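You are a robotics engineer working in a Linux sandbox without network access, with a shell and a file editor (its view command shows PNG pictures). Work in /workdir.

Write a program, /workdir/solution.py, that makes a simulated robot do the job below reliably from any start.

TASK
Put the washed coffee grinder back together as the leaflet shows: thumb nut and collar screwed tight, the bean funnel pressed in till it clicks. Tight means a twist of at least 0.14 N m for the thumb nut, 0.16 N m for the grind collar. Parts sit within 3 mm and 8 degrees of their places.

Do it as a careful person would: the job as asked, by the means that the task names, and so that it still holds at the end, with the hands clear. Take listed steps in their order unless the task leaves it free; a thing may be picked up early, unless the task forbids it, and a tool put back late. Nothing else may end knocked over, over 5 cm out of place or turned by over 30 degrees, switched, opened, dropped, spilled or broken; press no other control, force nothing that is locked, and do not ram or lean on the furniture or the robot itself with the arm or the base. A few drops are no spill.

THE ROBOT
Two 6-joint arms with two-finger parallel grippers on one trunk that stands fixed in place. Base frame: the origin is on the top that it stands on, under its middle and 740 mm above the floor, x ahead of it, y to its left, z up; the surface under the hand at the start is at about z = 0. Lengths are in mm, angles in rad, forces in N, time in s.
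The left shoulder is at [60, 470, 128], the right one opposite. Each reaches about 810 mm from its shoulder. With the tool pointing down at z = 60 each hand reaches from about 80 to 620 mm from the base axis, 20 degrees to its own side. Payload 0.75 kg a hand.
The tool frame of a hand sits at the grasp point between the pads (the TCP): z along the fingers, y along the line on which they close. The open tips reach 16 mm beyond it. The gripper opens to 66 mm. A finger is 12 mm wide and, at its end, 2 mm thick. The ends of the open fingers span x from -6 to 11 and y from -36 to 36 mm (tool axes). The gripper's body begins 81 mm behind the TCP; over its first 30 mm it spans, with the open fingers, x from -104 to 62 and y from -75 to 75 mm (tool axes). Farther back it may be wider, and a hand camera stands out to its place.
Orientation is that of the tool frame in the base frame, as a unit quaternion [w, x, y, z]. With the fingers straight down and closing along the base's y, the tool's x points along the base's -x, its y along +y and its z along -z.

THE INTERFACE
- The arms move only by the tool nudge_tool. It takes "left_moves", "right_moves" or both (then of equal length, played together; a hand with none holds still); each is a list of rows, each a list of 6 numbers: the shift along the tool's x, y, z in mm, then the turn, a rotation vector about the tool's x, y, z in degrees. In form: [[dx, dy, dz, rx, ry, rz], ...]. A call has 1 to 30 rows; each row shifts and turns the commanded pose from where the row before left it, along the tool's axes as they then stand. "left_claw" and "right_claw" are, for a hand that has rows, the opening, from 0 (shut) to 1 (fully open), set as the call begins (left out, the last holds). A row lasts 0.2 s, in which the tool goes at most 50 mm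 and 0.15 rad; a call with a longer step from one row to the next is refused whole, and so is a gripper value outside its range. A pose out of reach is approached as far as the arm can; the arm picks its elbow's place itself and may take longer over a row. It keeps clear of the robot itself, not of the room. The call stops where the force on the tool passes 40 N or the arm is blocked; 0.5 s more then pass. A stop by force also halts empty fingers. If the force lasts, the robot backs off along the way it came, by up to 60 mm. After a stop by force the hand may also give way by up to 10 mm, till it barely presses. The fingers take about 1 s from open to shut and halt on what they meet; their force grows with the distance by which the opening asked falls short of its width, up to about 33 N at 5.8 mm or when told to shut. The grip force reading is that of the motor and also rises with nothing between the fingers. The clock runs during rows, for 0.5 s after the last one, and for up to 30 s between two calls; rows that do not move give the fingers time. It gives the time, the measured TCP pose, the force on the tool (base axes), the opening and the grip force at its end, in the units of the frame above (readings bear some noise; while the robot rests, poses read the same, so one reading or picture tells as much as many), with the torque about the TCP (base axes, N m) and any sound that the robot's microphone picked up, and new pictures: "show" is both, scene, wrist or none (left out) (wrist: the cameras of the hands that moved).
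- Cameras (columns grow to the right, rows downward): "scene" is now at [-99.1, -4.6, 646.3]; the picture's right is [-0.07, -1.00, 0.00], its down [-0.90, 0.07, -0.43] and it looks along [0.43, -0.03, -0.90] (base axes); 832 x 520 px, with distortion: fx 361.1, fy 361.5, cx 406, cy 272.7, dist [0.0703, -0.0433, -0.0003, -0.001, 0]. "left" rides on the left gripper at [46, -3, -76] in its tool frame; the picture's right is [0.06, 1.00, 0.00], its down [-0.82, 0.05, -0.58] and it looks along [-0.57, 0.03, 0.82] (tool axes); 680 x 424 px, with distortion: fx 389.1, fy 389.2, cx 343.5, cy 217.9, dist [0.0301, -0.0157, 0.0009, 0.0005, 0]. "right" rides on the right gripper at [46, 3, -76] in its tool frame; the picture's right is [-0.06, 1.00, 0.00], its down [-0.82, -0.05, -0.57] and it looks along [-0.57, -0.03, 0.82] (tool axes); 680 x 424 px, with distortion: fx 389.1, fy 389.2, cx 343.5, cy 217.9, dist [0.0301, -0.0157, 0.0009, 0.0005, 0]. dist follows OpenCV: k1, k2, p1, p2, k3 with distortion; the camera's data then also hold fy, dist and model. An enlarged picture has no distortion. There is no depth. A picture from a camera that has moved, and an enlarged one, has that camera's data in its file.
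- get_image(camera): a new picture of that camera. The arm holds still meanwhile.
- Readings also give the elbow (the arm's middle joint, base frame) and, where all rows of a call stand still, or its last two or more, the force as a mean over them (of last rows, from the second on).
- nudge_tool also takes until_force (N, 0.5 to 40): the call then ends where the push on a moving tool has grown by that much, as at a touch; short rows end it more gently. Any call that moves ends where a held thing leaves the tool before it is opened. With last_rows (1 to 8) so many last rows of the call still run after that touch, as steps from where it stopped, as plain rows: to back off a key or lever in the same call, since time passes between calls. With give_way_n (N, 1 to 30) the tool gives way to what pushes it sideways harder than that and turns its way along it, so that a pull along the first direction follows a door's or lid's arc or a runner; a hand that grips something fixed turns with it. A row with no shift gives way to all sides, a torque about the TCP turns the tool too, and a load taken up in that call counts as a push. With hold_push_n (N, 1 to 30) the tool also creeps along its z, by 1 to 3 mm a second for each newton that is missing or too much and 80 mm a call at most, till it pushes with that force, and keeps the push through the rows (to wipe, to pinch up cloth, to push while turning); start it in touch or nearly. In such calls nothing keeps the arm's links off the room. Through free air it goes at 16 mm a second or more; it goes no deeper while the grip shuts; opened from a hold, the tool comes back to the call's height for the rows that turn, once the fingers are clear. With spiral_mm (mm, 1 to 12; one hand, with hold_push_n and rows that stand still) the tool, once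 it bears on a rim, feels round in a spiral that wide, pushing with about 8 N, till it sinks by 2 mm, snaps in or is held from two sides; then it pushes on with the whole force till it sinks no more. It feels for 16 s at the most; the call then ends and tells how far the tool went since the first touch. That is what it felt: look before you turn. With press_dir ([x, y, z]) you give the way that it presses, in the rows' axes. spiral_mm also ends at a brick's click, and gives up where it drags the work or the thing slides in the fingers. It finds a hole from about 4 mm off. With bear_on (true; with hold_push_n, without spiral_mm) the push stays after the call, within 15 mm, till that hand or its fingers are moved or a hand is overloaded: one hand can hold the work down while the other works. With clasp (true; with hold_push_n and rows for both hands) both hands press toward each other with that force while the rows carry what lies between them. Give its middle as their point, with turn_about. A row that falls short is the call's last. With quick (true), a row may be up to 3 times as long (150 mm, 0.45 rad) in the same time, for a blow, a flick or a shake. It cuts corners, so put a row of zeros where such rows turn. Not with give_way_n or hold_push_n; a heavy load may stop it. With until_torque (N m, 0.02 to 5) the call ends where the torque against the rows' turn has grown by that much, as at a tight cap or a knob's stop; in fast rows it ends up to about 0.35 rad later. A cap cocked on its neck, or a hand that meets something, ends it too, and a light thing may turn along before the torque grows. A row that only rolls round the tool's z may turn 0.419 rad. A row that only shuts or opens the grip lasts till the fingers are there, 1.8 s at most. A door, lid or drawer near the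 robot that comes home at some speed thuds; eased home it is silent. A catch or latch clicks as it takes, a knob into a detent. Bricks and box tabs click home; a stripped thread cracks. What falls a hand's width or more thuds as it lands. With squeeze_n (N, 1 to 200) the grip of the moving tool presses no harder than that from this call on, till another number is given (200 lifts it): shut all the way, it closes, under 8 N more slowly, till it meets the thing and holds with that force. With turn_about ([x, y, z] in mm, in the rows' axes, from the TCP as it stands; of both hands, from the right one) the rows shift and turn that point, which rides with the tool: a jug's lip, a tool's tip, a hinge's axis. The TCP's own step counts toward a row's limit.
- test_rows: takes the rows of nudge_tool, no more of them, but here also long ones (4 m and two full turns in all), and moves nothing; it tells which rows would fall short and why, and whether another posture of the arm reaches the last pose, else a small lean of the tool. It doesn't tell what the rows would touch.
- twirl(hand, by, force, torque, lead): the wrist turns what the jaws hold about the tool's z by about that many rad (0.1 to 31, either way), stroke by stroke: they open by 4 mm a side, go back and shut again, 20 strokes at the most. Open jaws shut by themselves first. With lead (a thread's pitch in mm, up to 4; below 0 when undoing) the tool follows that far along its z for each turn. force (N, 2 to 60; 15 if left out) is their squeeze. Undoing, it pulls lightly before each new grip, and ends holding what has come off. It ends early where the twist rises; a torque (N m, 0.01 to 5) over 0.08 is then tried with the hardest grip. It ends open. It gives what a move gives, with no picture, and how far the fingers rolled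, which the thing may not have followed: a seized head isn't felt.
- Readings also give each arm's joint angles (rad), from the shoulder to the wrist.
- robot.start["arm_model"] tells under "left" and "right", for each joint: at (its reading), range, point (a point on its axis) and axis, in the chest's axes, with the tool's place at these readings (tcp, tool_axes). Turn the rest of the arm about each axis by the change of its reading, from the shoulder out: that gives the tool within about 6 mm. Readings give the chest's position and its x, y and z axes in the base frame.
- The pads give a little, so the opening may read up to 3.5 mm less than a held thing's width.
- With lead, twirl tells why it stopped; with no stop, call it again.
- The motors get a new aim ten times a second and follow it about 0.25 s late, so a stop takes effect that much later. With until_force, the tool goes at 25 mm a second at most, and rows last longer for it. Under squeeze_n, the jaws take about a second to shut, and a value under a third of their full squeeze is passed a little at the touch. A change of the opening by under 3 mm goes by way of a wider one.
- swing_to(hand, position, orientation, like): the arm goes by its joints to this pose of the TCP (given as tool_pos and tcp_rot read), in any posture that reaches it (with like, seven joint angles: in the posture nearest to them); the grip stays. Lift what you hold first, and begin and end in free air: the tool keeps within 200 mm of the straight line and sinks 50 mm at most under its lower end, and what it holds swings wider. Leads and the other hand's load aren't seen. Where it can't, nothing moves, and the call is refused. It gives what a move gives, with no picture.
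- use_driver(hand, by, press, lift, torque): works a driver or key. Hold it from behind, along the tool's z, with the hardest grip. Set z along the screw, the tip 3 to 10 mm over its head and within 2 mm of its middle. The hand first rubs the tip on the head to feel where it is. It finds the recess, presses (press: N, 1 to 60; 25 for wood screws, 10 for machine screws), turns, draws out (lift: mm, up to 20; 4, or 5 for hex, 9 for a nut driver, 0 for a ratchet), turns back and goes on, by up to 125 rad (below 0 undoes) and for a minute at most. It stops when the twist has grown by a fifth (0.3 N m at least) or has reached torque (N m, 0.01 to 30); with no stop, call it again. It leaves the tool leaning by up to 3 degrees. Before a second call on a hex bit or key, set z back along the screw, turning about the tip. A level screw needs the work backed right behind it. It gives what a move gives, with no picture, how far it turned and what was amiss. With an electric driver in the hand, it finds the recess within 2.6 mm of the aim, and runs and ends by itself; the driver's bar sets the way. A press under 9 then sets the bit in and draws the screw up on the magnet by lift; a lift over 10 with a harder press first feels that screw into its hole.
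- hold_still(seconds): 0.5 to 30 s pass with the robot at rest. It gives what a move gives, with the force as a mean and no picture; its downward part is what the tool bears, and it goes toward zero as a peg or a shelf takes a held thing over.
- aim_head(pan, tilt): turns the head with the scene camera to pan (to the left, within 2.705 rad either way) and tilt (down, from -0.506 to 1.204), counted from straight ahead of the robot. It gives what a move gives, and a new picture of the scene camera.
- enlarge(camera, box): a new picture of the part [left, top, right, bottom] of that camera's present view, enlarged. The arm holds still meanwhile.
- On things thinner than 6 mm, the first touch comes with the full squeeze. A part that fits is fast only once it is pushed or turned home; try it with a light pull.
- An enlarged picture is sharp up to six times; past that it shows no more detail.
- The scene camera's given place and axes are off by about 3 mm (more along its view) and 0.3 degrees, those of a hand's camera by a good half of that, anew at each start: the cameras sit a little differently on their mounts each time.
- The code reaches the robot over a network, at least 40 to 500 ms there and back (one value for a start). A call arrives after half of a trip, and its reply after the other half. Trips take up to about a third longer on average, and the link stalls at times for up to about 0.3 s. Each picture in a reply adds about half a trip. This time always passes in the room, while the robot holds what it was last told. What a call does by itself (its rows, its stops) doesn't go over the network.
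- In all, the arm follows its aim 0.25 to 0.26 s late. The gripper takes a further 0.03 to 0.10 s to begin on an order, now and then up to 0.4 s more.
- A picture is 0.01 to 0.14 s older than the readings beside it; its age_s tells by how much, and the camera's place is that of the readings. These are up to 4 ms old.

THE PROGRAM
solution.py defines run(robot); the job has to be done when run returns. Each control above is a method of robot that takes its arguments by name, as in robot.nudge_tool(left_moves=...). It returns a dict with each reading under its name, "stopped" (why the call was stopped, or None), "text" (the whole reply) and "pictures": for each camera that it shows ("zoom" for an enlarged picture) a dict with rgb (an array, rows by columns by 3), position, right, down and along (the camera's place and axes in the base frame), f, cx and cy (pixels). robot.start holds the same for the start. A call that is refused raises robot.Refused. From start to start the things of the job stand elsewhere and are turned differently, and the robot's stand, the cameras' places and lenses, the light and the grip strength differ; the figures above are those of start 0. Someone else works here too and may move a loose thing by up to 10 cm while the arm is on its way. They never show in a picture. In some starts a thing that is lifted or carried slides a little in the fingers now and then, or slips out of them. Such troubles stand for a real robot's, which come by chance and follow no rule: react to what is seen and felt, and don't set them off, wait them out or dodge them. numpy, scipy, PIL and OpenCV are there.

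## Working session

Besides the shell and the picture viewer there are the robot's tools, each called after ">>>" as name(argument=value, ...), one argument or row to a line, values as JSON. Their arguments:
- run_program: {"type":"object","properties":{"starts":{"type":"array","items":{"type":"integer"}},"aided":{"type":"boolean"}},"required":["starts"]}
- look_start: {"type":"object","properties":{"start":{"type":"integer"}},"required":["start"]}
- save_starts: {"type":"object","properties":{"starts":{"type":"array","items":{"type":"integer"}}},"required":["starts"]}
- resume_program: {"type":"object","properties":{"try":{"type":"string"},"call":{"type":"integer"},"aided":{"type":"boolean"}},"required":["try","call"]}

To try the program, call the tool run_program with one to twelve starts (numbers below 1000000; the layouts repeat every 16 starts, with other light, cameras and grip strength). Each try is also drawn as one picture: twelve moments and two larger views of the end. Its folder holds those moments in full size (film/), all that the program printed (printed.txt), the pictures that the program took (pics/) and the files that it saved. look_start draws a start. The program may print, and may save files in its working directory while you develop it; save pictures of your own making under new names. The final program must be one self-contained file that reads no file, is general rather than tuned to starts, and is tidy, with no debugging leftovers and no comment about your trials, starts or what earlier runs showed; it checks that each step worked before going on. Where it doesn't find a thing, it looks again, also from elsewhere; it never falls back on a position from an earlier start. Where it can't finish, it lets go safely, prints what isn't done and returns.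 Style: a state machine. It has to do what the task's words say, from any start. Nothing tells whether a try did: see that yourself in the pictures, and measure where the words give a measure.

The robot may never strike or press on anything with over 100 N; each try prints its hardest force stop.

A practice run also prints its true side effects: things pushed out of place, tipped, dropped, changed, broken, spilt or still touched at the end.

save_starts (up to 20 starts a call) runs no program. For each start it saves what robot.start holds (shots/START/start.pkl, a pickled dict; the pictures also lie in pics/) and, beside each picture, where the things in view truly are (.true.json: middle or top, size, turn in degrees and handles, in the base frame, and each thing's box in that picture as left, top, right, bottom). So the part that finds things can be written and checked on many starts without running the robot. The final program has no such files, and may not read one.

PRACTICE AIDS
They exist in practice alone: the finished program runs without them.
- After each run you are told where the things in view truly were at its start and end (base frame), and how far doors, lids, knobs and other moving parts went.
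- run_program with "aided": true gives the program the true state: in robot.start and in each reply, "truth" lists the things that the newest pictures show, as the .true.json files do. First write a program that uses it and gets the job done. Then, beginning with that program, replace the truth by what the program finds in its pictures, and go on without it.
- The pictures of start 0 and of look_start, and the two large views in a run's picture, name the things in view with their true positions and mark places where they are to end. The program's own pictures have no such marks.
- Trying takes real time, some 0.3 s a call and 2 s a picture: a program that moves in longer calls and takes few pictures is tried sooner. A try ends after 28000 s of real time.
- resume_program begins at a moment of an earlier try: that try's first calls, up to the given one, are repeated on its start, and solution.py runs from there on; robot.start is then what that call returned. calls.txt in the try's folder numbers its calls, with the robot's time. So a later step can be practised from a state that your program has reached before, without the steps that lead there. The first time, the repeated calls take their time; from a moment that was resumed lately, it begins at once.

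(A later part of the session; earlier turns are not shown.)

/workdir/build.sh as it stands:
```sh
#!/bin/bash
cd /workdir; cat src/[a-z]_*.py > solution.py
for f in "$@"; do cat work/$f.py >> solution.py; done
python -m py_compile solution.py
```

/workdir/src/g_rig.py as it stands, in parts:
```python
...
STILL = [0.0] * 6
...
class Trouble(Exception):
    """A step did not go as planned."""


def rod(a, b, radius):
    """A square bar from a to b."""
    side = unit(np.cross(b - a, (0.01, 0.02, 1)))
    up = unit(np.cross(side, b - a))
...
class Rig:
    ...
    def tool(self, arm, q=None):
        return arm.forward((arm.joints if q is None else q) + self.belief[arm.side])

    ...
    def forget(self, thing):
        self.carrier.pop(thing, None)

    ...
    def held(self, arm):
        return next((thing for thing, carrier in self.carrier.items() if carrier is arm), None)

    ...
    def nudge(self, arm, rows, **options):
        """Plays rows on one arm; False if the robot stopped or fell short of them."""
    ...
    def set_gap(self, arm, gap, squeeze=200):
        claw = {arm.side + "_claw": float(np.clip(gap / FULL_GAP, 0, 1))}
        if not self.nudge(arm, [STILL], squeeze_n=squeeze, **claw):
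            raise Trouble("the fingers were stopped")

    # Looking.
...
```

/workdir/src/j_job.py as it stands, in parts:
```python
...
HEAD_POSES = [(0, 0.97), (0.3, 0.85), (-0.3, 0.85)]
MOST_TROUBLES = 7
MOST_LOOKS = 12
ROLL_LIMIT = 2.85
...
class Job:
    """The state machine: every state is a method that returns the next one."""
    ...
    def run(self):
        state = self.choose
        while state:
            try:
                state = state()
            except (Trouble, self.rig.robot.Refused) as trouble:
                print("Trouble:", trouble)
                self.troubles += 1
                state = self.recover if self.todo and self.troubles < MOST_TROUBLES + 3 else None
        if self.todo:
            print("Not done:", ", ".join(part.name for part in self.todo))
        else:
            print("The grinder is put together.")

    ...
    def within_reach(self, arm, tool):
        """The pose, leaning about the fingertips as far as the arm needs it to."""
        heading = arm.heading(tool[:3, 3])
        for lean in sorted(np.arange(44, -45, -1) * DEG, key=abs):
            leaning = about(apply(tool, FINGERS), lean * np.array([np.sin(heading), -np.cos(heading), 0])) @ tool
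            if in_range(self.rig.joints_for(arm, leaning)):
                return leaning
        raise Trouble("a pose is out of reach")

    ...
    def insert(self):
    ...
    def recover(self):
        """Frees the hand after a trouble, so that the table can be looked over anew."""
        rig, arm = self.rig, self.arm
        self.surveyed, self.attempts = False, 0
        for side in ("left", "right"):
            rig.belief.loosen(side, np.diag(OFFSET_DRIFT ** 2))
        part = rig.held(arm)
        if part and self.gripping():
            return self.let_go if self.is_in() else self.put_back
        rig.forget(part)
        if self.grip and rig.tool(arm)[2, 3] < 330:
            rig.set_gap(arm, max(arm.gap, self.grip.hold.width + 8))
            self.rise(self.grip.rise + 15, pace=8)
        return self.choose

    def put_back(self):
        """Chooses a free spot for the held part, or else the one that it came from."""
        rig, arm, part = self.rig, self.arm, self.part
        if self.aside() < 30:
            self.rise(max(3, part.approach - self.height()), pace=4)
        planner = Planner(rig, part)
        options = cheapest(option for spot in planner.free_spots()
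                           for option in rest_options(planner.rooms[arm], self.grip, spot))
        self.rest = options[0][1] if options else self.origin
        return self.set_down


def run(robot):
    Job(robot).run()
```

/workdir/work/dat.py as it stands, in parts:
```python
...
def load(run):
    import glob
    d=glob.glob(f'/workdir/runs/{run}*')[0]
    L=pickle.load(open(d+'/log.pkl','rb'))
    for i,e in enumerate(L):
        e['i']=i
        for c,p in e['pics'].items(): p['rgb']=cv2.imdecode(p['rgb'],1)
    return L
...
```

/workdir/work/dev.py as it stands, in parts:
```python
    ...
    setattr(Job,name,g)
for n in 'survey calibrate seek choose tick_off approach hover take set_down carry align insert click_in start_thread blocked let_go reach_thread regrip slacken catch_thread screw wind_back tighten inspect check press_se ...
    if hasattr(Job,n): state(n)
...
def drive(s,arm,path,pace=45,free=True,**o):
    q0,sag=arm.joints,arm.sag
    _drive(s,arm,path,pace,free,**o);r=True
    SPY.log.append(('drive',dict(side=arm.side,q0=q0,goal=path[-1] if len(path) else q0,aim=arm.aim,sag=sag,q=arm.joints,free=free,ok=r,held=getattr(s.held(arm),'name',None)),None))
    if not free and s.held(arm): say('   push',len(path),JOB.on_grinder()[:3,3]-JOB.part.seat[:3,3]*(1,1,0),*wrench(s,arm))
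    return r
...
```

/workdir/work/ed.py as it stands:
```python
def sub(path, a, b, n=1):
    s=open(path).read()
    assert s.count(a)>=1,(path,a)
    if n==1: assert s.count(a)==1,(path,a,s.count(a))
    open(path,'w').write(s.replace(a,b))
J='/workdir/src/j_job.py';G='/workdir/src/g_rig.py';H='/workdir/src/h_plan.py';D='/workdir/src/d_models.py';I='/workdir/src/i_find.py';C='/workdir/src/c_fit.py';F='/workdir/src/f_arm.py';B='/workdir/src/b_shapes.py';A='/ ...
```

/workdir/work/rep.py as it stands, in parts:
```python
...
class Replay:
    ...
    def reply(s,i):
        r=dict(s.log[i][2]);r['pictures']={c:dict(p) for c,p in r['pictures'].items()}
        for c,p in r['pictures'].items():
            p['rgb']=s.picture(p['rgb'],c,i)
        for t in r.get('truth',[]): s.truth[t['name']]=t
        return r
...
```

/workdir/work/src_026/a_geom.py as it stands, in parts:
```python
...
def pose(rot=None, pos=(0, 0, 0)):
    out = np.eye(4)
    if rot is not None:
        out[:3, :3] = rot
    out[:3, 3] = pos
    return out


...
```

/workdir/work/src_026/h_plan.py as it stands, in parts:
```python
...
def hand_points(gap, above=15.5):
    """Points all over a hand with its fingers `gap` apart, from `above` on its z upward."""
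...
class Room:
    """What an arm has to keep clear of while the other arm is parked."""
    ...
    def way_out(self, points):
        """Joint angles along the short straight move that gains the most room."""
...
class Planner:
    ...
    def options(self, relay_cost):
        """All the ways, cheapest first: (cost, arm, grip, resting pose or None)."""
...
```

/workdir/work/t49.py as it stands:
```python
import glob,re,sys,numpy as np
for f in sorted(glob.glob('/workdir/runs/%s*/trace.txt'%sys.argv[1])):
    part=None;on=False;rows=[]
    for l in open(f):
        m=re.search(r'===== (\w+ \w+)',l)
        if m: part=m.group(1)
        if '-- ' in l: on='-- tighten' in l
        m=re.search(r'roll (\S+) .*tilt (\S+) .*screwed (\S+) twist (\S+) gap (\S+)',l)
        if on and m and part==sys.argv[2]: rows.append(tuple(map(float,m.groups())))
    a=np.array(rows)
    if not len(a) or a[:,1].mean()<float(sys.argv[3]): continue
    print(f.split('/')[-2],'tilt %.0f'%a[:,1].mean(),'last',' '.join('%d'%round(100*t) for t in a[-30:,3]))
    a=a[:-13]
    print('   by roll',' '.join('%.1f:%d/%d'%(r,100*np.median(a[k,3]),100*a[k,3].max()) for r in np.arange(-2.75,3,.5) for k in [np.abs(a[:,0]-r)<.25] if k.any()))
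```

```bash
cd /workdir && grep -n -B8 -A4 "TROUBLE" runs/030_start127/trace.txt | cut -c1-220; echo; echo ======135; grep -n -B10 -A4 "TROUBLE" runs/030_start135/trace.txt | cut -c1-220 | tail -n 62
```

```text
341-#230 483s    roll -0.52 True tilt 0.4 z 207.4 screwed 5.96 twist 0.29 gap 22.2
342-#231 484s    roll -0.48 True tilt 0.4 z 207.4 screwed 5.97 twist 0.25 gap 22.2
343-#232 485s    roll -0.44 True tilt 0.4 z 207.4 screwed 5.98 twist 0.27 gap 22.2
344-#233 487s    roll -0.40 True tilt 0.4 z 207.4 screwed 5.98 twist 0.26 gap 22.2
345-#234 488s    roll -0.36 True tilt 0.4 z 207.4 screwed 5.99 twist 0.27 gap 22.2
346-#235 489s    roll -0.34 True tilt 0.4 z 207.4 screwed 5.99 twist 0.38 gap 22.2
347-#236 491s    roll -0.30 True tilt 0.3 z 207.4 screwed 6.00 twist 0.48 gap 22.6
348-#237 492s    !! {'right hand out of reach, approached as far as the arm can': 'row 1 (row 1: the arm is stretched; short by 0.0 mm and 0.052 rad)'}
349:#237 492s TROUBLE tighten the fingers were stopped
350-#237 492s    TRUTH thumb nut [-0.1  0. ] [186.0, 200.0] yaw 61.0 tilt 0 | body [275.0, -10.0, 99.0] -90.0 0
351-#237 492s -- recover
352-#238 493s    gap 37.4 -> 37.4 0.1 z 207.3
353-#239 496s -- choose
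--
526-#369 755s    roll -0.85 True tilt 0.3 z 210.9 screwed 2.91 twist 0.28 gap 58.5
527-#370 756s    roll -0.81 True tilt 0.3 z 210.9 screwed 2.92 twist 0.35 gap 58.5
528-#371 758s    roll -0.79 True tilt 0.4 z 210.8 screwed 2.92 twist 0.43 gap 58.5
529-#372 759s    roll -0.75 True tilt 0.4 z 210.8 screwed 2.93 twist 0.39 gap 58.5
530-#373 760s    roll -0.70 True tilt 0.5 z 210.8 screwed 2.93 twist 0.37 gap 58.5
531-#374 762s    roll -0.65 True tilt 0.3 z 210.9 screwed 2.94 twist 0.26 gap 57.7
532-#375 763s    roll -0.62 True tilt 0.3 z 210.8 screwed 2.95 twist 0.49 gap 57.7
533-#376 765s    !! {'right hand out of reach, approached as far as the arm can': 'row 1 (row 1: the arm is stretched; short by 0.0 mm and 0.052 rad)'}
534:#376 765s TROUBLE tighten the fingers were stopped
535-#376 765s    TRUTH grind collar [-0.1  0. ] [161.0, 215.0] yaw -144.0 tilt 0 | body [275.0, -10.0, 99.0] -90.0 0
536-#376 765s -- recover
537-#377 766s    gap 66.8 -> 65.9 0.1 z 210.8
538-#378 769s -- choose

======135
311-#246 623s ===== thumb nut right at [150.9 -39.1  -0. ] tilt 0 lean 16 skew [0. 0. 0.] rest None
312-#246 623s -- approach
313-#247 625s    gap 43.0 -> 42.8 0.0 z 300.8
314-#249 630s    fit thumb nut  0.79 n58 s1 [-3.4  1.4  1.7  0.2  0.4  0.1]
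315-#249 630s    fit thumb nut wide 0.81 n57 s0 [-3.8  2.   0.9  0.1  0.1  0. ]
316-#249 630s    fit grind collar  0.68 n118 s1 [ 0.1  1.1  0.5  0.1  0.1 -0.1]
317-#249 630s -- hover
318-#251 634s    fit thumb nut  0.04 n82 s0 [-0.1  0.1  0.1  0.   0.  -0. ]
319-#251 634s    fit thumb nut wide 0.06 n83 s0 [-1.1 -2.5 -0.  -0.   0.  -0. ]
320:#251 634s TROUBLE hover the thumb nut is not where it was seen
321-#251 634s    TRUTH thumb nut [-232.1  -73. ] [0.0, 14.0] yaw 121.0 tilt 0 | body [375.0, -60.0, 99.0] -90.0 0
322-#251 634s -- recover
323-#252 636s    gap 42.8 -> 42.8 0.1 z 40.4
324-#253 639s -- choose
--
554-#425 1012s    fit grind collar wide 0.69 n322 s0 [-0.3  0.   0.1  0.1  0.  -0. ]
555-#425 1012s -- take
556-#430 1021s    bear 0 z 41.9 F [-0.2, -7.9, -1.8] M [0.27, -0.1, 0.04] gap 65.8
557-#431 1023s    gap 0 -> 57.5 27.1 z 42.6
558-#433 1026s    fit grind collar  0.58 n413 s1 [ 0.3  0.8  0.6  0.3 -0.3 -0.1]
559-#433 1026s    fit grind collar wide 0.57 n413 s0 [ 0.3  0.8  0.6  0.3 -0.3 -0. ]
560-#433 1026s -- carry
561-#434 1026s    fit grinder body  0.88 n331 s0 [ 0.  0.  0. -0. -0. -0.]
562-#434 1026s    fit grinder body wide 0.88 n332 s0 [ 0.1  0.1  0.   0.  -0.  -0.1]
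563-#435 1032s    !! {'stopped': 'stopped in row 9 (right hand): the held thing left the tool; the commanded pose is now the measured one'}
564:#435 1032s TROUBLE carry a part slipped out of the fingers
565-#435 1032s    TRUTH grind collar [-325.1  120. ] [-11.0, 70.0] yaw 93.0 tilt 90 | body [375.0, -60.0, 99.0] -90.0 0
566-#435 1032s -- recover
567-#436 1034s    gap 66.8 -> 66.0 0.0 z 167.0
568-#437 1037s -- choose
--
600-#456 1147s    fit grind collar  0.87 n81 s1 [-0.2  0.   0.   0.4  0.8  0. ]
601-#457 1166s ===== grind collar left at [106.6  59.4  29.4] tilt 90 lean 68 skew [0. 0. 0.] rest [ 154.1 -149.8]
602-#457 1166s -- approach
603-#459 1173s    fit grind collar  0.84 n147 s0 [ 0.7 -1.5  0.1  0.1 -0.2 -0.3]
604-#459 1173s    fit grind collar wide 0.84 n147 s0 [ 0.6 -1.5  0.1  0.2 -0.2 -0.1]
605-#459 1173s -- hover
606-#461 1179s    fit grind collar  0.90 n77 s0 [-0.6  0.9  0.8 -0.1 -0.1  0.1]
607-#461 1179s    fit grind collar wide 0.92 n77 s0 [-0.6  0.8  0.7 -0.3  0.1  0.1]
608-#461 1179s -- take
609-#464 1185s    !! {'left hand out of reach, approached as far as the arm can': "row 5 (row 5: the arm would meet the robot's body; short by 4.0 mm and 0.0 rad)"}
610:#464 1185s TROUBLE take the arm was stopped
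611-#464 1185s    TRUTH grind collar [-325.1  120. ] [-11.0, 70.0] yaw 93.0 tilt 90 | body [375.0, -60.0, 99.0] -90.0 0
612-#464 1185s -- recover
613-#465 1186s    gap 66.8 -> 66.0 0.1 z 38.8
614-#466 1190s -- choose
--
653-#498 1289s    fit grind collar wide 0.72 n326 s0 [-0.4  0.4 -0.3 -0.1 -0.  -0.1]
654-#498 1289s -- take
655-#502 1296s    bear 0 z 40.9 F [-1.0, -1.5, 0.5] M [0.12, -0.02, -0.08] gap 66.0
656-#503 1298s    gap 0 -> 57.5 26.4 z 40.9
657-#505 1302s    fit grind collar  0.63 n405 s0 [ 0.5  0.   0.2 -0.2 -0.3  0. ]
658-#505 1302s    fit grind collar wide 0.63 n404 s0 [ 0.5  0.   0.2 -0.2 -0.3  0. ]
659-#505 1302s -- carry
660-#506 1302s    fit grinder body  0.87 n417 s0 [-0. -0. -0. -0. -0.  0.]
661-#506 1302s    fit grinder body wide 0.87 n416 s0 [-0. -0.  0. -0. -0.  0.]
662-#507 1306s    !! {'stopped': 'stopped in row 8 (right hand): the held thing left the tool; the commanded pose is now the measured one'}
663:#507 1306s TROUBLE carry a part slipped out of the fingers
664-#507 1306s    TRUTH grind collar [-203.1  -48. ] [0.0, 54.0] yaw 143.0 tilt 0 | body [375.0, -60.0, 99.0] -90.0 0
665-#507 1306s -- recover
666-#508 1308s    gap 66.8 -> 66.0 0.0 z 163.4
667-#509 1311s -- choose
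```

```bash
cd /workdir && grep -n -B6 -A2 "TROUBLE" runs/030_start124/trace.txt | cut -c1-220; python work/t49.py 030 'thumb nut' 0 | grep -v "by roll"; python work/t49.py 030 'grind collar' 0 | grep -v "by roll"
```

```text
40-#32 95s    fit dosing cup  0.83 n329 s0 [-0.   0.1  0.3 -0.   0.2 -0. ]
41-#32 95s    fit dosing cup wide 0.83 n329 s0 [-0.1  0.1  0.4 -0.   0.2  0. ]
42-#32 95s -- carry
43-#33 95s    fit grinder body  0.82 n434 s0 [ 0.1  0.  -0.1 -0.  -0.   0. ]
44-#33 95s    fit grinder body wide 0.82 n434 s0 [ 0.   0.1 -0.1 -0.  -0.  -0. ]
45-#34 100s    !! {'stopped': 'stopped in row 14 (left hand): the held thing left the tool; the commanded pose is now the measured one', 'heard': 'thud'}
46:#34 100s TROUBLE carry a part slipped out of the fingers
47-#34 100s    TRUTH dosing cup [-208.8  -23. ] [-5.0, 64.0] yaw -111.0 tilt 90 | body [325.0, -60.0, 99.0] -90.0 0
48-#34 100s -- recover
--
89-#57 168s -- set_down
90-#60 182s    fit dosing cup  0.83 n115 s0 [-0.1 -0.   0.2 -0.   0.2 -0.1]
91-#60 182s    fit dosing cup wide 0.83 n115 s0 [-0.2 -0.1  0.2 -0.1  0.4 -0. ]
92-#62 188s    push 2 [-111.2  247.    18.8] F [-2.5, -9.7, 5.2] M [-0.11, -0.05, 0.03] gap 56.2
93-#63 189s    gap 66.0 -> 66.0 0.1 z 62.5
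94-#65 193s    fit dosing cup  0.00 n0 s0 [0. 0. 0. 0. 0. 0.]
95:#65 193s TROUBLE set_down the dosing cup does not stand where it was put
96-#65 193s    TRUTH dosing cup [-112.8  235. ] [0.0, 62.0] yaw -121.0 tilt 0 | body [325.0, -60.0, 99.0] -90.0 0
97-#65 193s -- recover
--
282-#190 460s -- choose
283-#191 470s ===== cone burr left at [355.6 336.4  -0. ] tilt 0 lean 0 skew [0. 0. 0.] rest [150.  80.]
284-#191 470s -- approach
285-#192 472s    gap 46.6 -> 46.9 0.1 z 298.8
286-#194 475s    fit cone burr  0.03 n62 s0 [-0.1 -0.1 -0.  -0.   0.   0. ]
287-#194 475s    fit cone burr wide 0.03 n62 s0 [-0.6 -0.1 -0.1  0.   0.  -0. ]
288:#194 475s TROUBLE approach the cone burr is not where it was seen
289-#194 475s    TRUTH cone burr [-29.1 457. ] [0.0, 22.0] yaw -149.0 tilt 0 | body [325.0, -60.0, 99.0] -90.0 0
290-#194 475s -- recover
--
324-#212 535s    bear 0 z 19.2 F [1.9, -0.8, -1.0] M [0.07, 0.02, 0.0] gap 46.9
325-#213 536s    gap 0 -> 28.1 22.5 z 19.3
326-#215 539s    fit cone burr  0.53 n111 s0 [-0.2  0.6  0.5  0.1  0.  -0.1]
327-#215 539s    fit cone burr wide 0.62 n113 s1 [-0.4  0.7  2.  -0.8 -1.2  0.2]
328-#215 539s -- set_down
329-#216 541s    !! {'stopped': 'stopped in row 1 (left hand): the held thing left the tool; the commanded pose is now the measured one'}
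330:#216 541s TROUBLE set_down a part slipped out of the fingers
331-#216 541s    TRUTH cone burr [-28.1 462. ] [0.0, 22.0] yaw -150.0 tilt 0 | body [325.0, -60.0, 99.0] -90.0 0
332-#216 541s -- recover
--
364-#231 596s    fit cone burr wide 0.20 n92 s3 [-2.8 -1.6  1.  -0.1 -0.7 -0. ]
365-#231 596s    fit cone burr wide 0.53 n88 s0 [ 0.1  0.2  0.2  0.3 -0.4  0. ]
366-#231 596s -- take
367-#234 602s    bear 0 z 18.5 F [-0.6, 0.1, -1.3] M [0.04, -0.1, -0.04] gap 46.9
368-#235 603s    gap 0 -> 28.1 23.4 z 18.6
369-#237 606s    !! {'stopped': 'stopped in row 1 (left hand): the held thing left the tool; the commanded pose is now the measured one'}
370:#237 606s TROUBLE take a part slipped out of the fingers
371-#237 606s    TRUTH cone burr [-27.1 464. ] [0.0, 22.0] yaw -147.0 tilt 0 | body [325.0, -60.0, 99.0] -90.0 0
372-#237 606s -- recover
030_start124 tilt 0 last 1 7 5 5 2 4 1 0 6 2 4 11 11 16 19 18 27 22 25 30 27 36 24 26 32 33 28 28
030_start125 tilt 3 last 5 5 4 4 8 1 4 5 5 4 7 5 5 19 14 19 22 24 28 30 27 29 39 33 39 34 38 37 29
030_start126 tilt 7 last 11 9 8 8 8 9 4 5 7 6 8 21 19 20 25 25 23 27 30 24 40 41 40 36 36 39 36 31 32 56
030_start127 tilt 0 last 2 2 -2 -1 7 2 2 3 1 3 5 19 19 20 29 25 27 26 27 38 48
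030_start128 tilt 7 last 7 7 5 4 4 3 4 4 3 13 17 15 16 20 20 26 25 28 23 27 41 47
030_start129 tilt 1 last 5 0 -2 5 1 8 4 3 -1 2 2 4 16 14 18 22 23 27 26 28 24 36 45
030_start130 tilt 1 last 7 8 -1 4 3 5 2 5 5 13 13 17 15 22 21 24 28 27 28 27 30 45
030_start131 tilt 0 last 3 5 3 4 5 1 3 6 5 5 19 18 26 25 31 29 31 34 30 42
030_start132 tilt 7 last 7 8 8 6 4 9 0 3 5 0 5 19 18 20 19 26 25 27 29 25 42
030_start133 tilt 0 last 3 2 6 5 2 6 1 3 4 8 7 2 4 9 17 19 18 23 23 26 31 25 24 29 28 28 24 24 30
030_start134 tilt 4 last 3 8 4 8 4 7 5 5 6 7 3 10 11 13 13 23 17 23 25 26 27 29 30 32 31 34 29 33 32 36
030_start135 tilt 3 last 8 8 7 4 4 4 4 6 2 9 -1 17 20 21 22 23 25 28 29 31 30 36 34 42
030_start124 tilt 1 last 5 5 8 6 -2 2 3 5 6 23 25 28 29 30 32 35 38 58
030_start125 tilt 4 last 15 13 9 7 9 9 5 6 8 9 28 26 35 37 39 39 64
030_start126 tilt 8 last 13 12 11 9 10 10 11 10 9 10 6 9 5 10 24 23 31 33 37 32 39 43 72
030_start127 tilt 0 last 9 7 7 5 6 8 5 8 12 12 19 15 19 23 26 31 30 34 28 35 43 39 37 26 49
030_start128 tilt 8 last 8 11 11 13 10 10 14 11 7 4 4 6 4 4 10 9 22 31 29 34 36 36 32 50
030_start129 tilt 1 last 6 11 9 5 2 7 7 3 8 1 12 14 11 19 24 21 29 30 29 34 34 33 47 49
030_start130 tilt 0 last 10 9 6 5 5 7 5 7 8 13 10 19 17 23 24 28 30 31 35 31 32 75
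030_start131 tilt 0 last -1 11 6 7 3 8 6 2 1 14 19 16 21 23 22 32 33 37 33 47 36 29 15 29 49
030_start132 tilt 8 last 11 13 12 10 11 13 9 15 10 10 12 9 8 8 8 10 8 25 31 36 30 38 37 42 62
030_start133 tilt 0 last 5 7 6 9 5 4 5 8 14 14 17 21 22 28 26 31 32 37 35 37 37 43 28 31 61
030_start134 tilt 3 last 11 11 14 8 10 8 10 3 4 4 5 4 28 17 22 26 36 31 33 37 34 62
030_start135 tilt 3 last 8 6 2 4 10 6 4 6 15 17 20 24 26 33 30 32 28 36 42 52
```

```bash
cd /workdir && grep -l -i "crack" runs/*/trace.txt runs/*/printed.txt runs/*/calls.txt 2>/dev/null | head; echo "-- sounds"; cat runs/*/trace.txt | grep -o "'heard': '[^']*'" | sort | uniq -c; echo "-- top twists"; grep -h -o "twist [0-9.]* gap [0-9.]*" runs/*/trace.txt | awk '{k=($4>45)?"collar":"nut"; print k,$2}' | sort -k1,1 -k2,2nr | awk '{c[$1]++; if(c[$1]<=10) printf "%s %s; ",$1,$2}'; echo; grep -h "out of reach" runs/0[23]*/trace.txt | sed -E 's/^#[0-9]+ [0-9]+s +//; s/[0-9.]+/N/g' | sort | uniq -c | sort -nr | head
```

```text
-- sounds
      8 'heard': 'pop'
     88 'heard': 'snap'
     24 'heard': 'thud'
-- top twists
collar 0.81; collar 0.79; collar 0.75; collar 0.72; collar 0.69; collar 0.66; collar 0.64; collar 0.64; collar 0.63; collar 0.63; nut 0.56; nut 0.55; nut 0.52; nut 0.52; nut 0.51; nut 0.50; nut 0.49; nut 0.49; nut 0.49; nut 0.48; 
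      9 TROUBLE recover a pose is out of reach
      3 !! {'left hand out of reach, approached as far as the arm can': "row N (row N: the arm can't take that pose from this posture; short by N mm and N rad)"}
      2 !! {'right hand out of reach, approached as far as the arm can': 'row N (row N: the arm is stretched; short by N mm and N rad)'}
      2 !! {'left hand out of reach, approached as far as the arm can': "row N (row N: the arm would meet the robot's body; short by N mm and N rad)"}
```

```bash
cd /workdir && grep -c "recover a pose is out of reach" runs/0*/trace.txt | grep -v ":0"; grep -c "'pop'" runs/0*/trace.txt | grep -v ":0"; grep -B8 -m1 "recover a pose is out" runs/02*/trace.txt | cut -c1-200 | head -30
```

```text
runs/025_start98/trace.txt:9
runs/013_start36/trace.txt:1
runs/013_start47/trace.txt:1
runs/014_start35/trace.txt:1
runs/018_start49/trace.txt:1
runs/018_start50/trace.txt:1
runs/018_start52/trace.txt:1
runs/022_start83/trace.txt:1
runs/024_start87/trace.txt:1
runs/025_start98/trace.txt-#749 2083s    bear 0 z 76.4 F [0.4, 1.7, -0.8] M [-0.05, 0.06, -0.05] gap 20.4
runs/025_start98/trace.txt-#750 2084s    gap 0 -> 4.1 22.2 z 76.8
runs/025_start98/trace.txt-#752 2086s    fit bean funnel  0.36 n270 s7 [ 0.1  2.2 -0.2  2.1 -1.9  1.1]
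runs/025_start98/trace.txt-#752 2086s    fit bean funnel wide 0.38 n273 s2 [-0.6  2.   0.   2.1 -1.8  0.8]
runs/025_start98/trace.txt-#755 2095s    gap 66 -> 64.2 0.0 z 137.3
runs/025_start98/trace.txt-#757 2097s ## DROPPED tumble
runs/025_start98/trace.txt-#757 2097s -- recover
runs/025_start98/trace.txt-#758 2098s    gap 64.4 -> 64.4 0.1 z 137.3
runs/025_start98/trace.txt:#758 2098s TROUBLE recover a pose is out of reach
```

```bash
cd /workdir && python - <<'E'
import pickle
L=pickle.load(open('runs/025_start98/log.pkl','rb'))
for name,k,e in L[-8:]:
    if isinstance(e,dict): print(name,e.get('left_joint angles'),e.get('right_joint angles'))
import glob
s=pickle.load(open(sorted(glob.glob('shots/*/start.pkl'))[0],'rb'))
print(s['arm_model']['left']['range'])
E
```

```text
nudge_tool [-0.248, -0.485, 0.0, 1.798, 0.005, 1.791, -0.087] [0.138, 0.639, 0.0, 1.836, 1.248, 2.087, 1.466]
nudge_tool [-0.248, -0.485, 0.0, 1.798, 0.005, 1.791, -0.087] [0.138, 0.639, 0.0, 1.838, 1.248, 2.087, 1.466]
nudge_tool [-0.248, -0.485, 0.0, 1.798, 0.005, 1.791, -0.087] [0.138, 0.639, 0.0, 1.838, 1.248, 2.087, 1.466]
nudge_tool [-0.248, -0.485, 0.0, 1.798, 0.005, 1.791, -0.087] [0.138, 0.639, 0.0, 1.838, 1.248, 2.087, 1.466]
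nudge_tool [-0.248, -0.485, 0.0, 1.798, 0.005, 1.791, -0.087] [0.138, 0.639, 0.0, 1.838, 1.248, 2.087, 1.466]
nudge_tool [-0.248, -0.485, 0.0, 1.798, 0.005, 1.791, -0.087] [0.138, 0.639, 0.0, 1.838, 1.248, 2.087, 1.466]
nudge_tool [-0.248, -0.485, 0.0, 1.798, 0.005, 1.791, -0.087] [0.138, 0.639, 0.0, 1.838, 1.248, 2.087, 1.466]
nudge_tool [-0.248, -0.485, 0.0, 1.798, 0.005, 1.791, -0.087] [0.138, 0.639, 0.0, 1.838, 1.248, 2.087, 1.466]
[[-3.05433, 3.05433], [-1.81514, 1.22173], [0.0, 0.0], [0.03491, 3.10669], [-3.05433, 3.05433], [-1.8326, 2.19911], [-3.05433, 3.05433]]
```

```bash
cd /workdir && python - <<'E'
import sys; sys.path.insert(0,'work')
from ed import *
sub(G,'''        if not self.nudge(arm, [STILL], squeeze_n=squeeze, **claw):
            raise Trouble("the fingers were stopped")''','''        self.nudge(arm, [STILL], squeeze_n=squeeze, **claw)
        if self.reply["stopped"]:
            raise Trouble("the fingers were stopped")''')
sub(G,'''    """A step did not go as planned."""
''','''    """A step did not go as planned."""


class OutOfReach(Trouble):
    """No posture of the arm gives a pose."""
''')
sub(J,'''        raise Trouble("a pose is out of reach")''','''        raise OutOfReach("a pose is out of reach")''')
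sub(J,'''            except (Trouble, self.rig.robot.Refused) as trouble:
                print("Trouble:", trouble)
                self.troubles += 1
                state = self.recover if self.todo and self.troubles < MOST_TROUBLES + 3 else None
''','''            except Exception as trouble:
                print("Trouble:", trouble)
                self.troubles += 1
                if not self.todo or self.troubles > MOST_TROUBLES + SPARE_TROUBLES:
                    break
                state = self.recover if self.troubles < MOST_TROUBLES + SPARE_TROUBLES else self.give_up
''')
sub(J,'''MOST_TROUBLES = 7
''','''MOST_TROUBLES = 7  # with one part, before the job is ended
SPARE_TROUBLES = 3  # after that, to put the part back and clear the hands
''')
sub(J,'''            rig.set_gap(arm, max(arm.gap, self.grip.hold.width + 8))
            self.rise(self.grip.rise + 15, pace=8)
        return self.choose
''','''            self.withdraw()
        return self.choose

    def withdraw(self):
        """Opens the fingers and takes them up, or else to where there is most room."""
        rig, arm = self.rig, self.arm
        rig.set_gap(arm, max(arm.gap, self.grip.hold.width + 8))
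        try:
            self.rise(self.grip.rise + 15, pace=8)
        except OutOfReach:
            rig.drive(arm, Room(rig, arm).way_out(hand_points(round(arm.gap))), pace=8)
''')
sub(J,'''        self.rest = options[0][1] if options else self.origin
        return self.set_down
''','''        self.rest = options[0][1] if options else self.origin
        return self.set_down

    def give_up(self):
        """Lowers a part that could not be put back till it rests on something, and lets go."""
        rig, arm = self.rig, self.arm
        if rig.held(arm):
            down = -12 * rig.tool(arm)[2, :3]
            rig.nudge(arm, [[*down.tolist(), 0, 0, 0]] * 30, until_force=25)
            rig.forget(rig.held(arm))
            self.withdraw()
        return self.finish
''')
E
sed -i 's/recover put_back review/recover put_back give_up review/' work/dev.py
cat > work/quit.py <<'E'


# ---- practice: force the give-up path while the cup is held, and the way_out fallback
def SETUP(job):
    def fail(j): raise Trouble('forced')
    Job.carry=fail; Job.put_back=fail
    rise=Job.rise
    def r(j,by,pace=12):
        if j.troubles>=10: raise OutOfReach('forced')
        return rise(j,by+60*(by==30),pace)
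    Job.rise=r
E
./build.sh dev quit
```

```text
(no output)
```

>>> run_program(
  starts=[1],
  aided=true,
)

```text
start 1: the program ran to its end; ended at 90 s after 36 calls; force stops 0; side effects: none; picture: runs/031_start1/film.png
truly, at the start (base frame, mm): dosing cup middle [197.0, -231.0, 31.0], turned -138.0 degrees; grounds chute middle [526.0, 22.0, 22.0], turned -54.0 degrees; sweeper wheel middle [252.0, 242.0, 5.0], turned 5.0 degrees; cone burr middle [197.0, -142.0, 11.0], turned 29.0 degrees; ring burr middle [242.0, 426.0, 12.0], turned 109.0 degrees; silicone seal middle [256.0, 344.0, 5.0], turned -96.0 degrees; finger guard middle [508.0, -133.0, 28.0], turned 86.0 degrees; funnel lid middle [490.0, -345.0, 16.0], turned 101.0 degrees; thumb nut middle [338.0, 321.0, 7.0], turned 106.0 degrees; grind collar middle [412.0, 170.0, 27.0], turned -9.0 degrees; bean funnel middle [343.0, -158.0, 40.0], turned 115.0 degrees; grinder body middle [325.0, 40.0, 99.0], turned -90.0 degrees; leaflet middle [588.0, 320.0, 133.0], turned -89.0 degrees
truly, at the end (base frame, mm): dosing cup middle [191.0, -213.0, 31.0], turned -143.0 degrees; grounds chute middle [526.0, 22.0, 22.0], turned -54.0 degrees; sweeper wheel middle [252.0, 242.0, 5.0], turned 5.0 degrees; cone burr middle [197.0, -142.0, 11.0], turned 29.0 degrees; ring burr middle [242.0, 426.0, 12.0], turned 109.0 degrees; silicone seal middle [256.0, 344.0, 5.0], turned -96.0 degrees; finger guard middle [508.0, -133.0, 28.0], turned 86.0 degrees; funnel lid middle [490.0, -345.0, 16.0], turned 101.0 degrees; thumb nut middle [338.0, 321.0, 7.0], turned 106.0 degrees; grind collar middle [412.0, 170.0, 27.0], turned -9.0 degrees; bean funnel middle [343.0, -158.0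, 40.0], turned 115.0 degrees; leaflet middle [588.0, 320.0, 133.0], turned -89.0 degrees
Trouble: forced
Trouble: forced
Trouble: forced
Trouble: forced
Trouble: forced
Trouble: forced
Trouble: forced
Trouble: forced
Trouble: forced
Trouble: forced
Not done: dosing cup, grounds chute, sweeper wheel, cone burr, thumb nut, ring burr, grind collar, silicone seal, bean funnel, finger guard, funnel lid
time 90.2 calls 36
```

```bash
cd /workdir && tail -n 12 runs/031_start1/trace.txt | cut -c1-220
```

```text
#32 76s -- recover
#32 76s -- recover
#32 76s -- recover
#32 76s -- recover
#32 76s -- recover
#32 76s -- recover
#32 76s -- recover
#32 76s -- recover
#32 76s -- give_up
#33 82s    !! {'stopped': "stopped in row 11 (right hand): the force on the tool changed by as much as was asked; the commanded pose now lies on the row's line, as far along as the tool got"}
#34 83s    gap 66 -> 65.9 0.1 z 48.6
#35 87s -- finish
```

View /workdir/runs/031_start1/film.png

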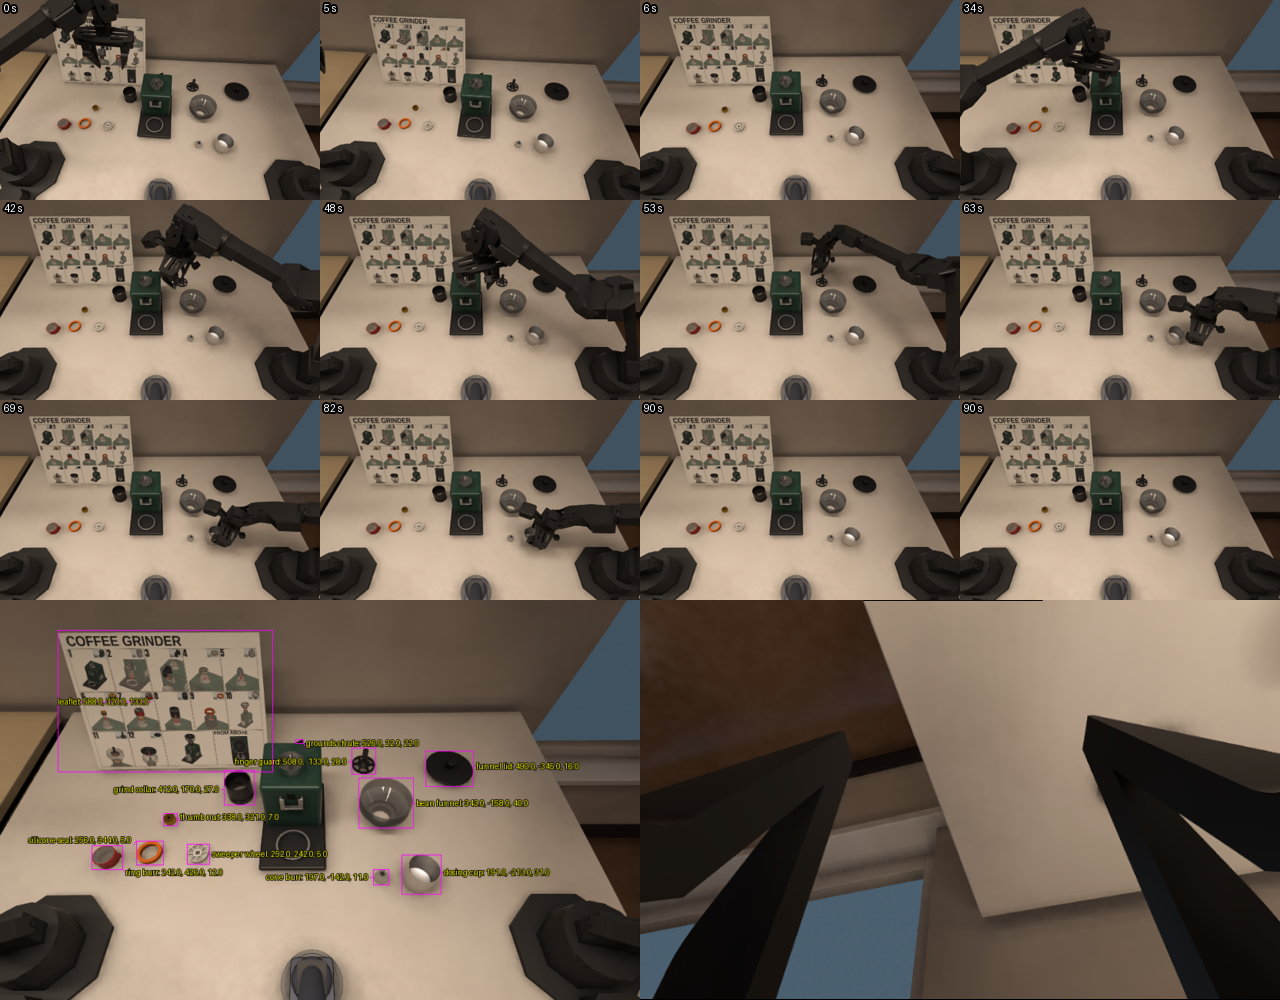

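```bash
cd /workdir && ./build.sh && grep -c -E "DEV HARNESS|SETUP|pickle|open\(" solution.py; tail -n 5 solution.py; cp solution.py work/solution_032.py; rm -rf work/src_032; cp -r src work/src_032; ls runs | sed -E 's/.*start//' | sort -n | uniq | tr '\n' ' '; ls shots | sort -n | tail -n 3
```

```text
0
        return self.finish


def run(robot):
    Job(robot).run()
0 1 2 4 5 7 9 10 11 14 16 17 18 19 20 21 22 23 24 25 29 31 32 33 34 35 36 37 38 39 40 41 42 43 44 45 46 47 48 49 50 51 52 53 54 55 56 57 58 59 60 61 62 63 64 65 66 67 68 69 70 71 72 73 74 75 76 77 78 79 80 81 82 83 84 85 86 87 88 89 90 91 92 93 94 96 97 98 100 107 112 113 114 115 116 117 118 119 120 121 122 123 124 125 126 127 128 129 130 131 132 133 134 135 13
14
15
```

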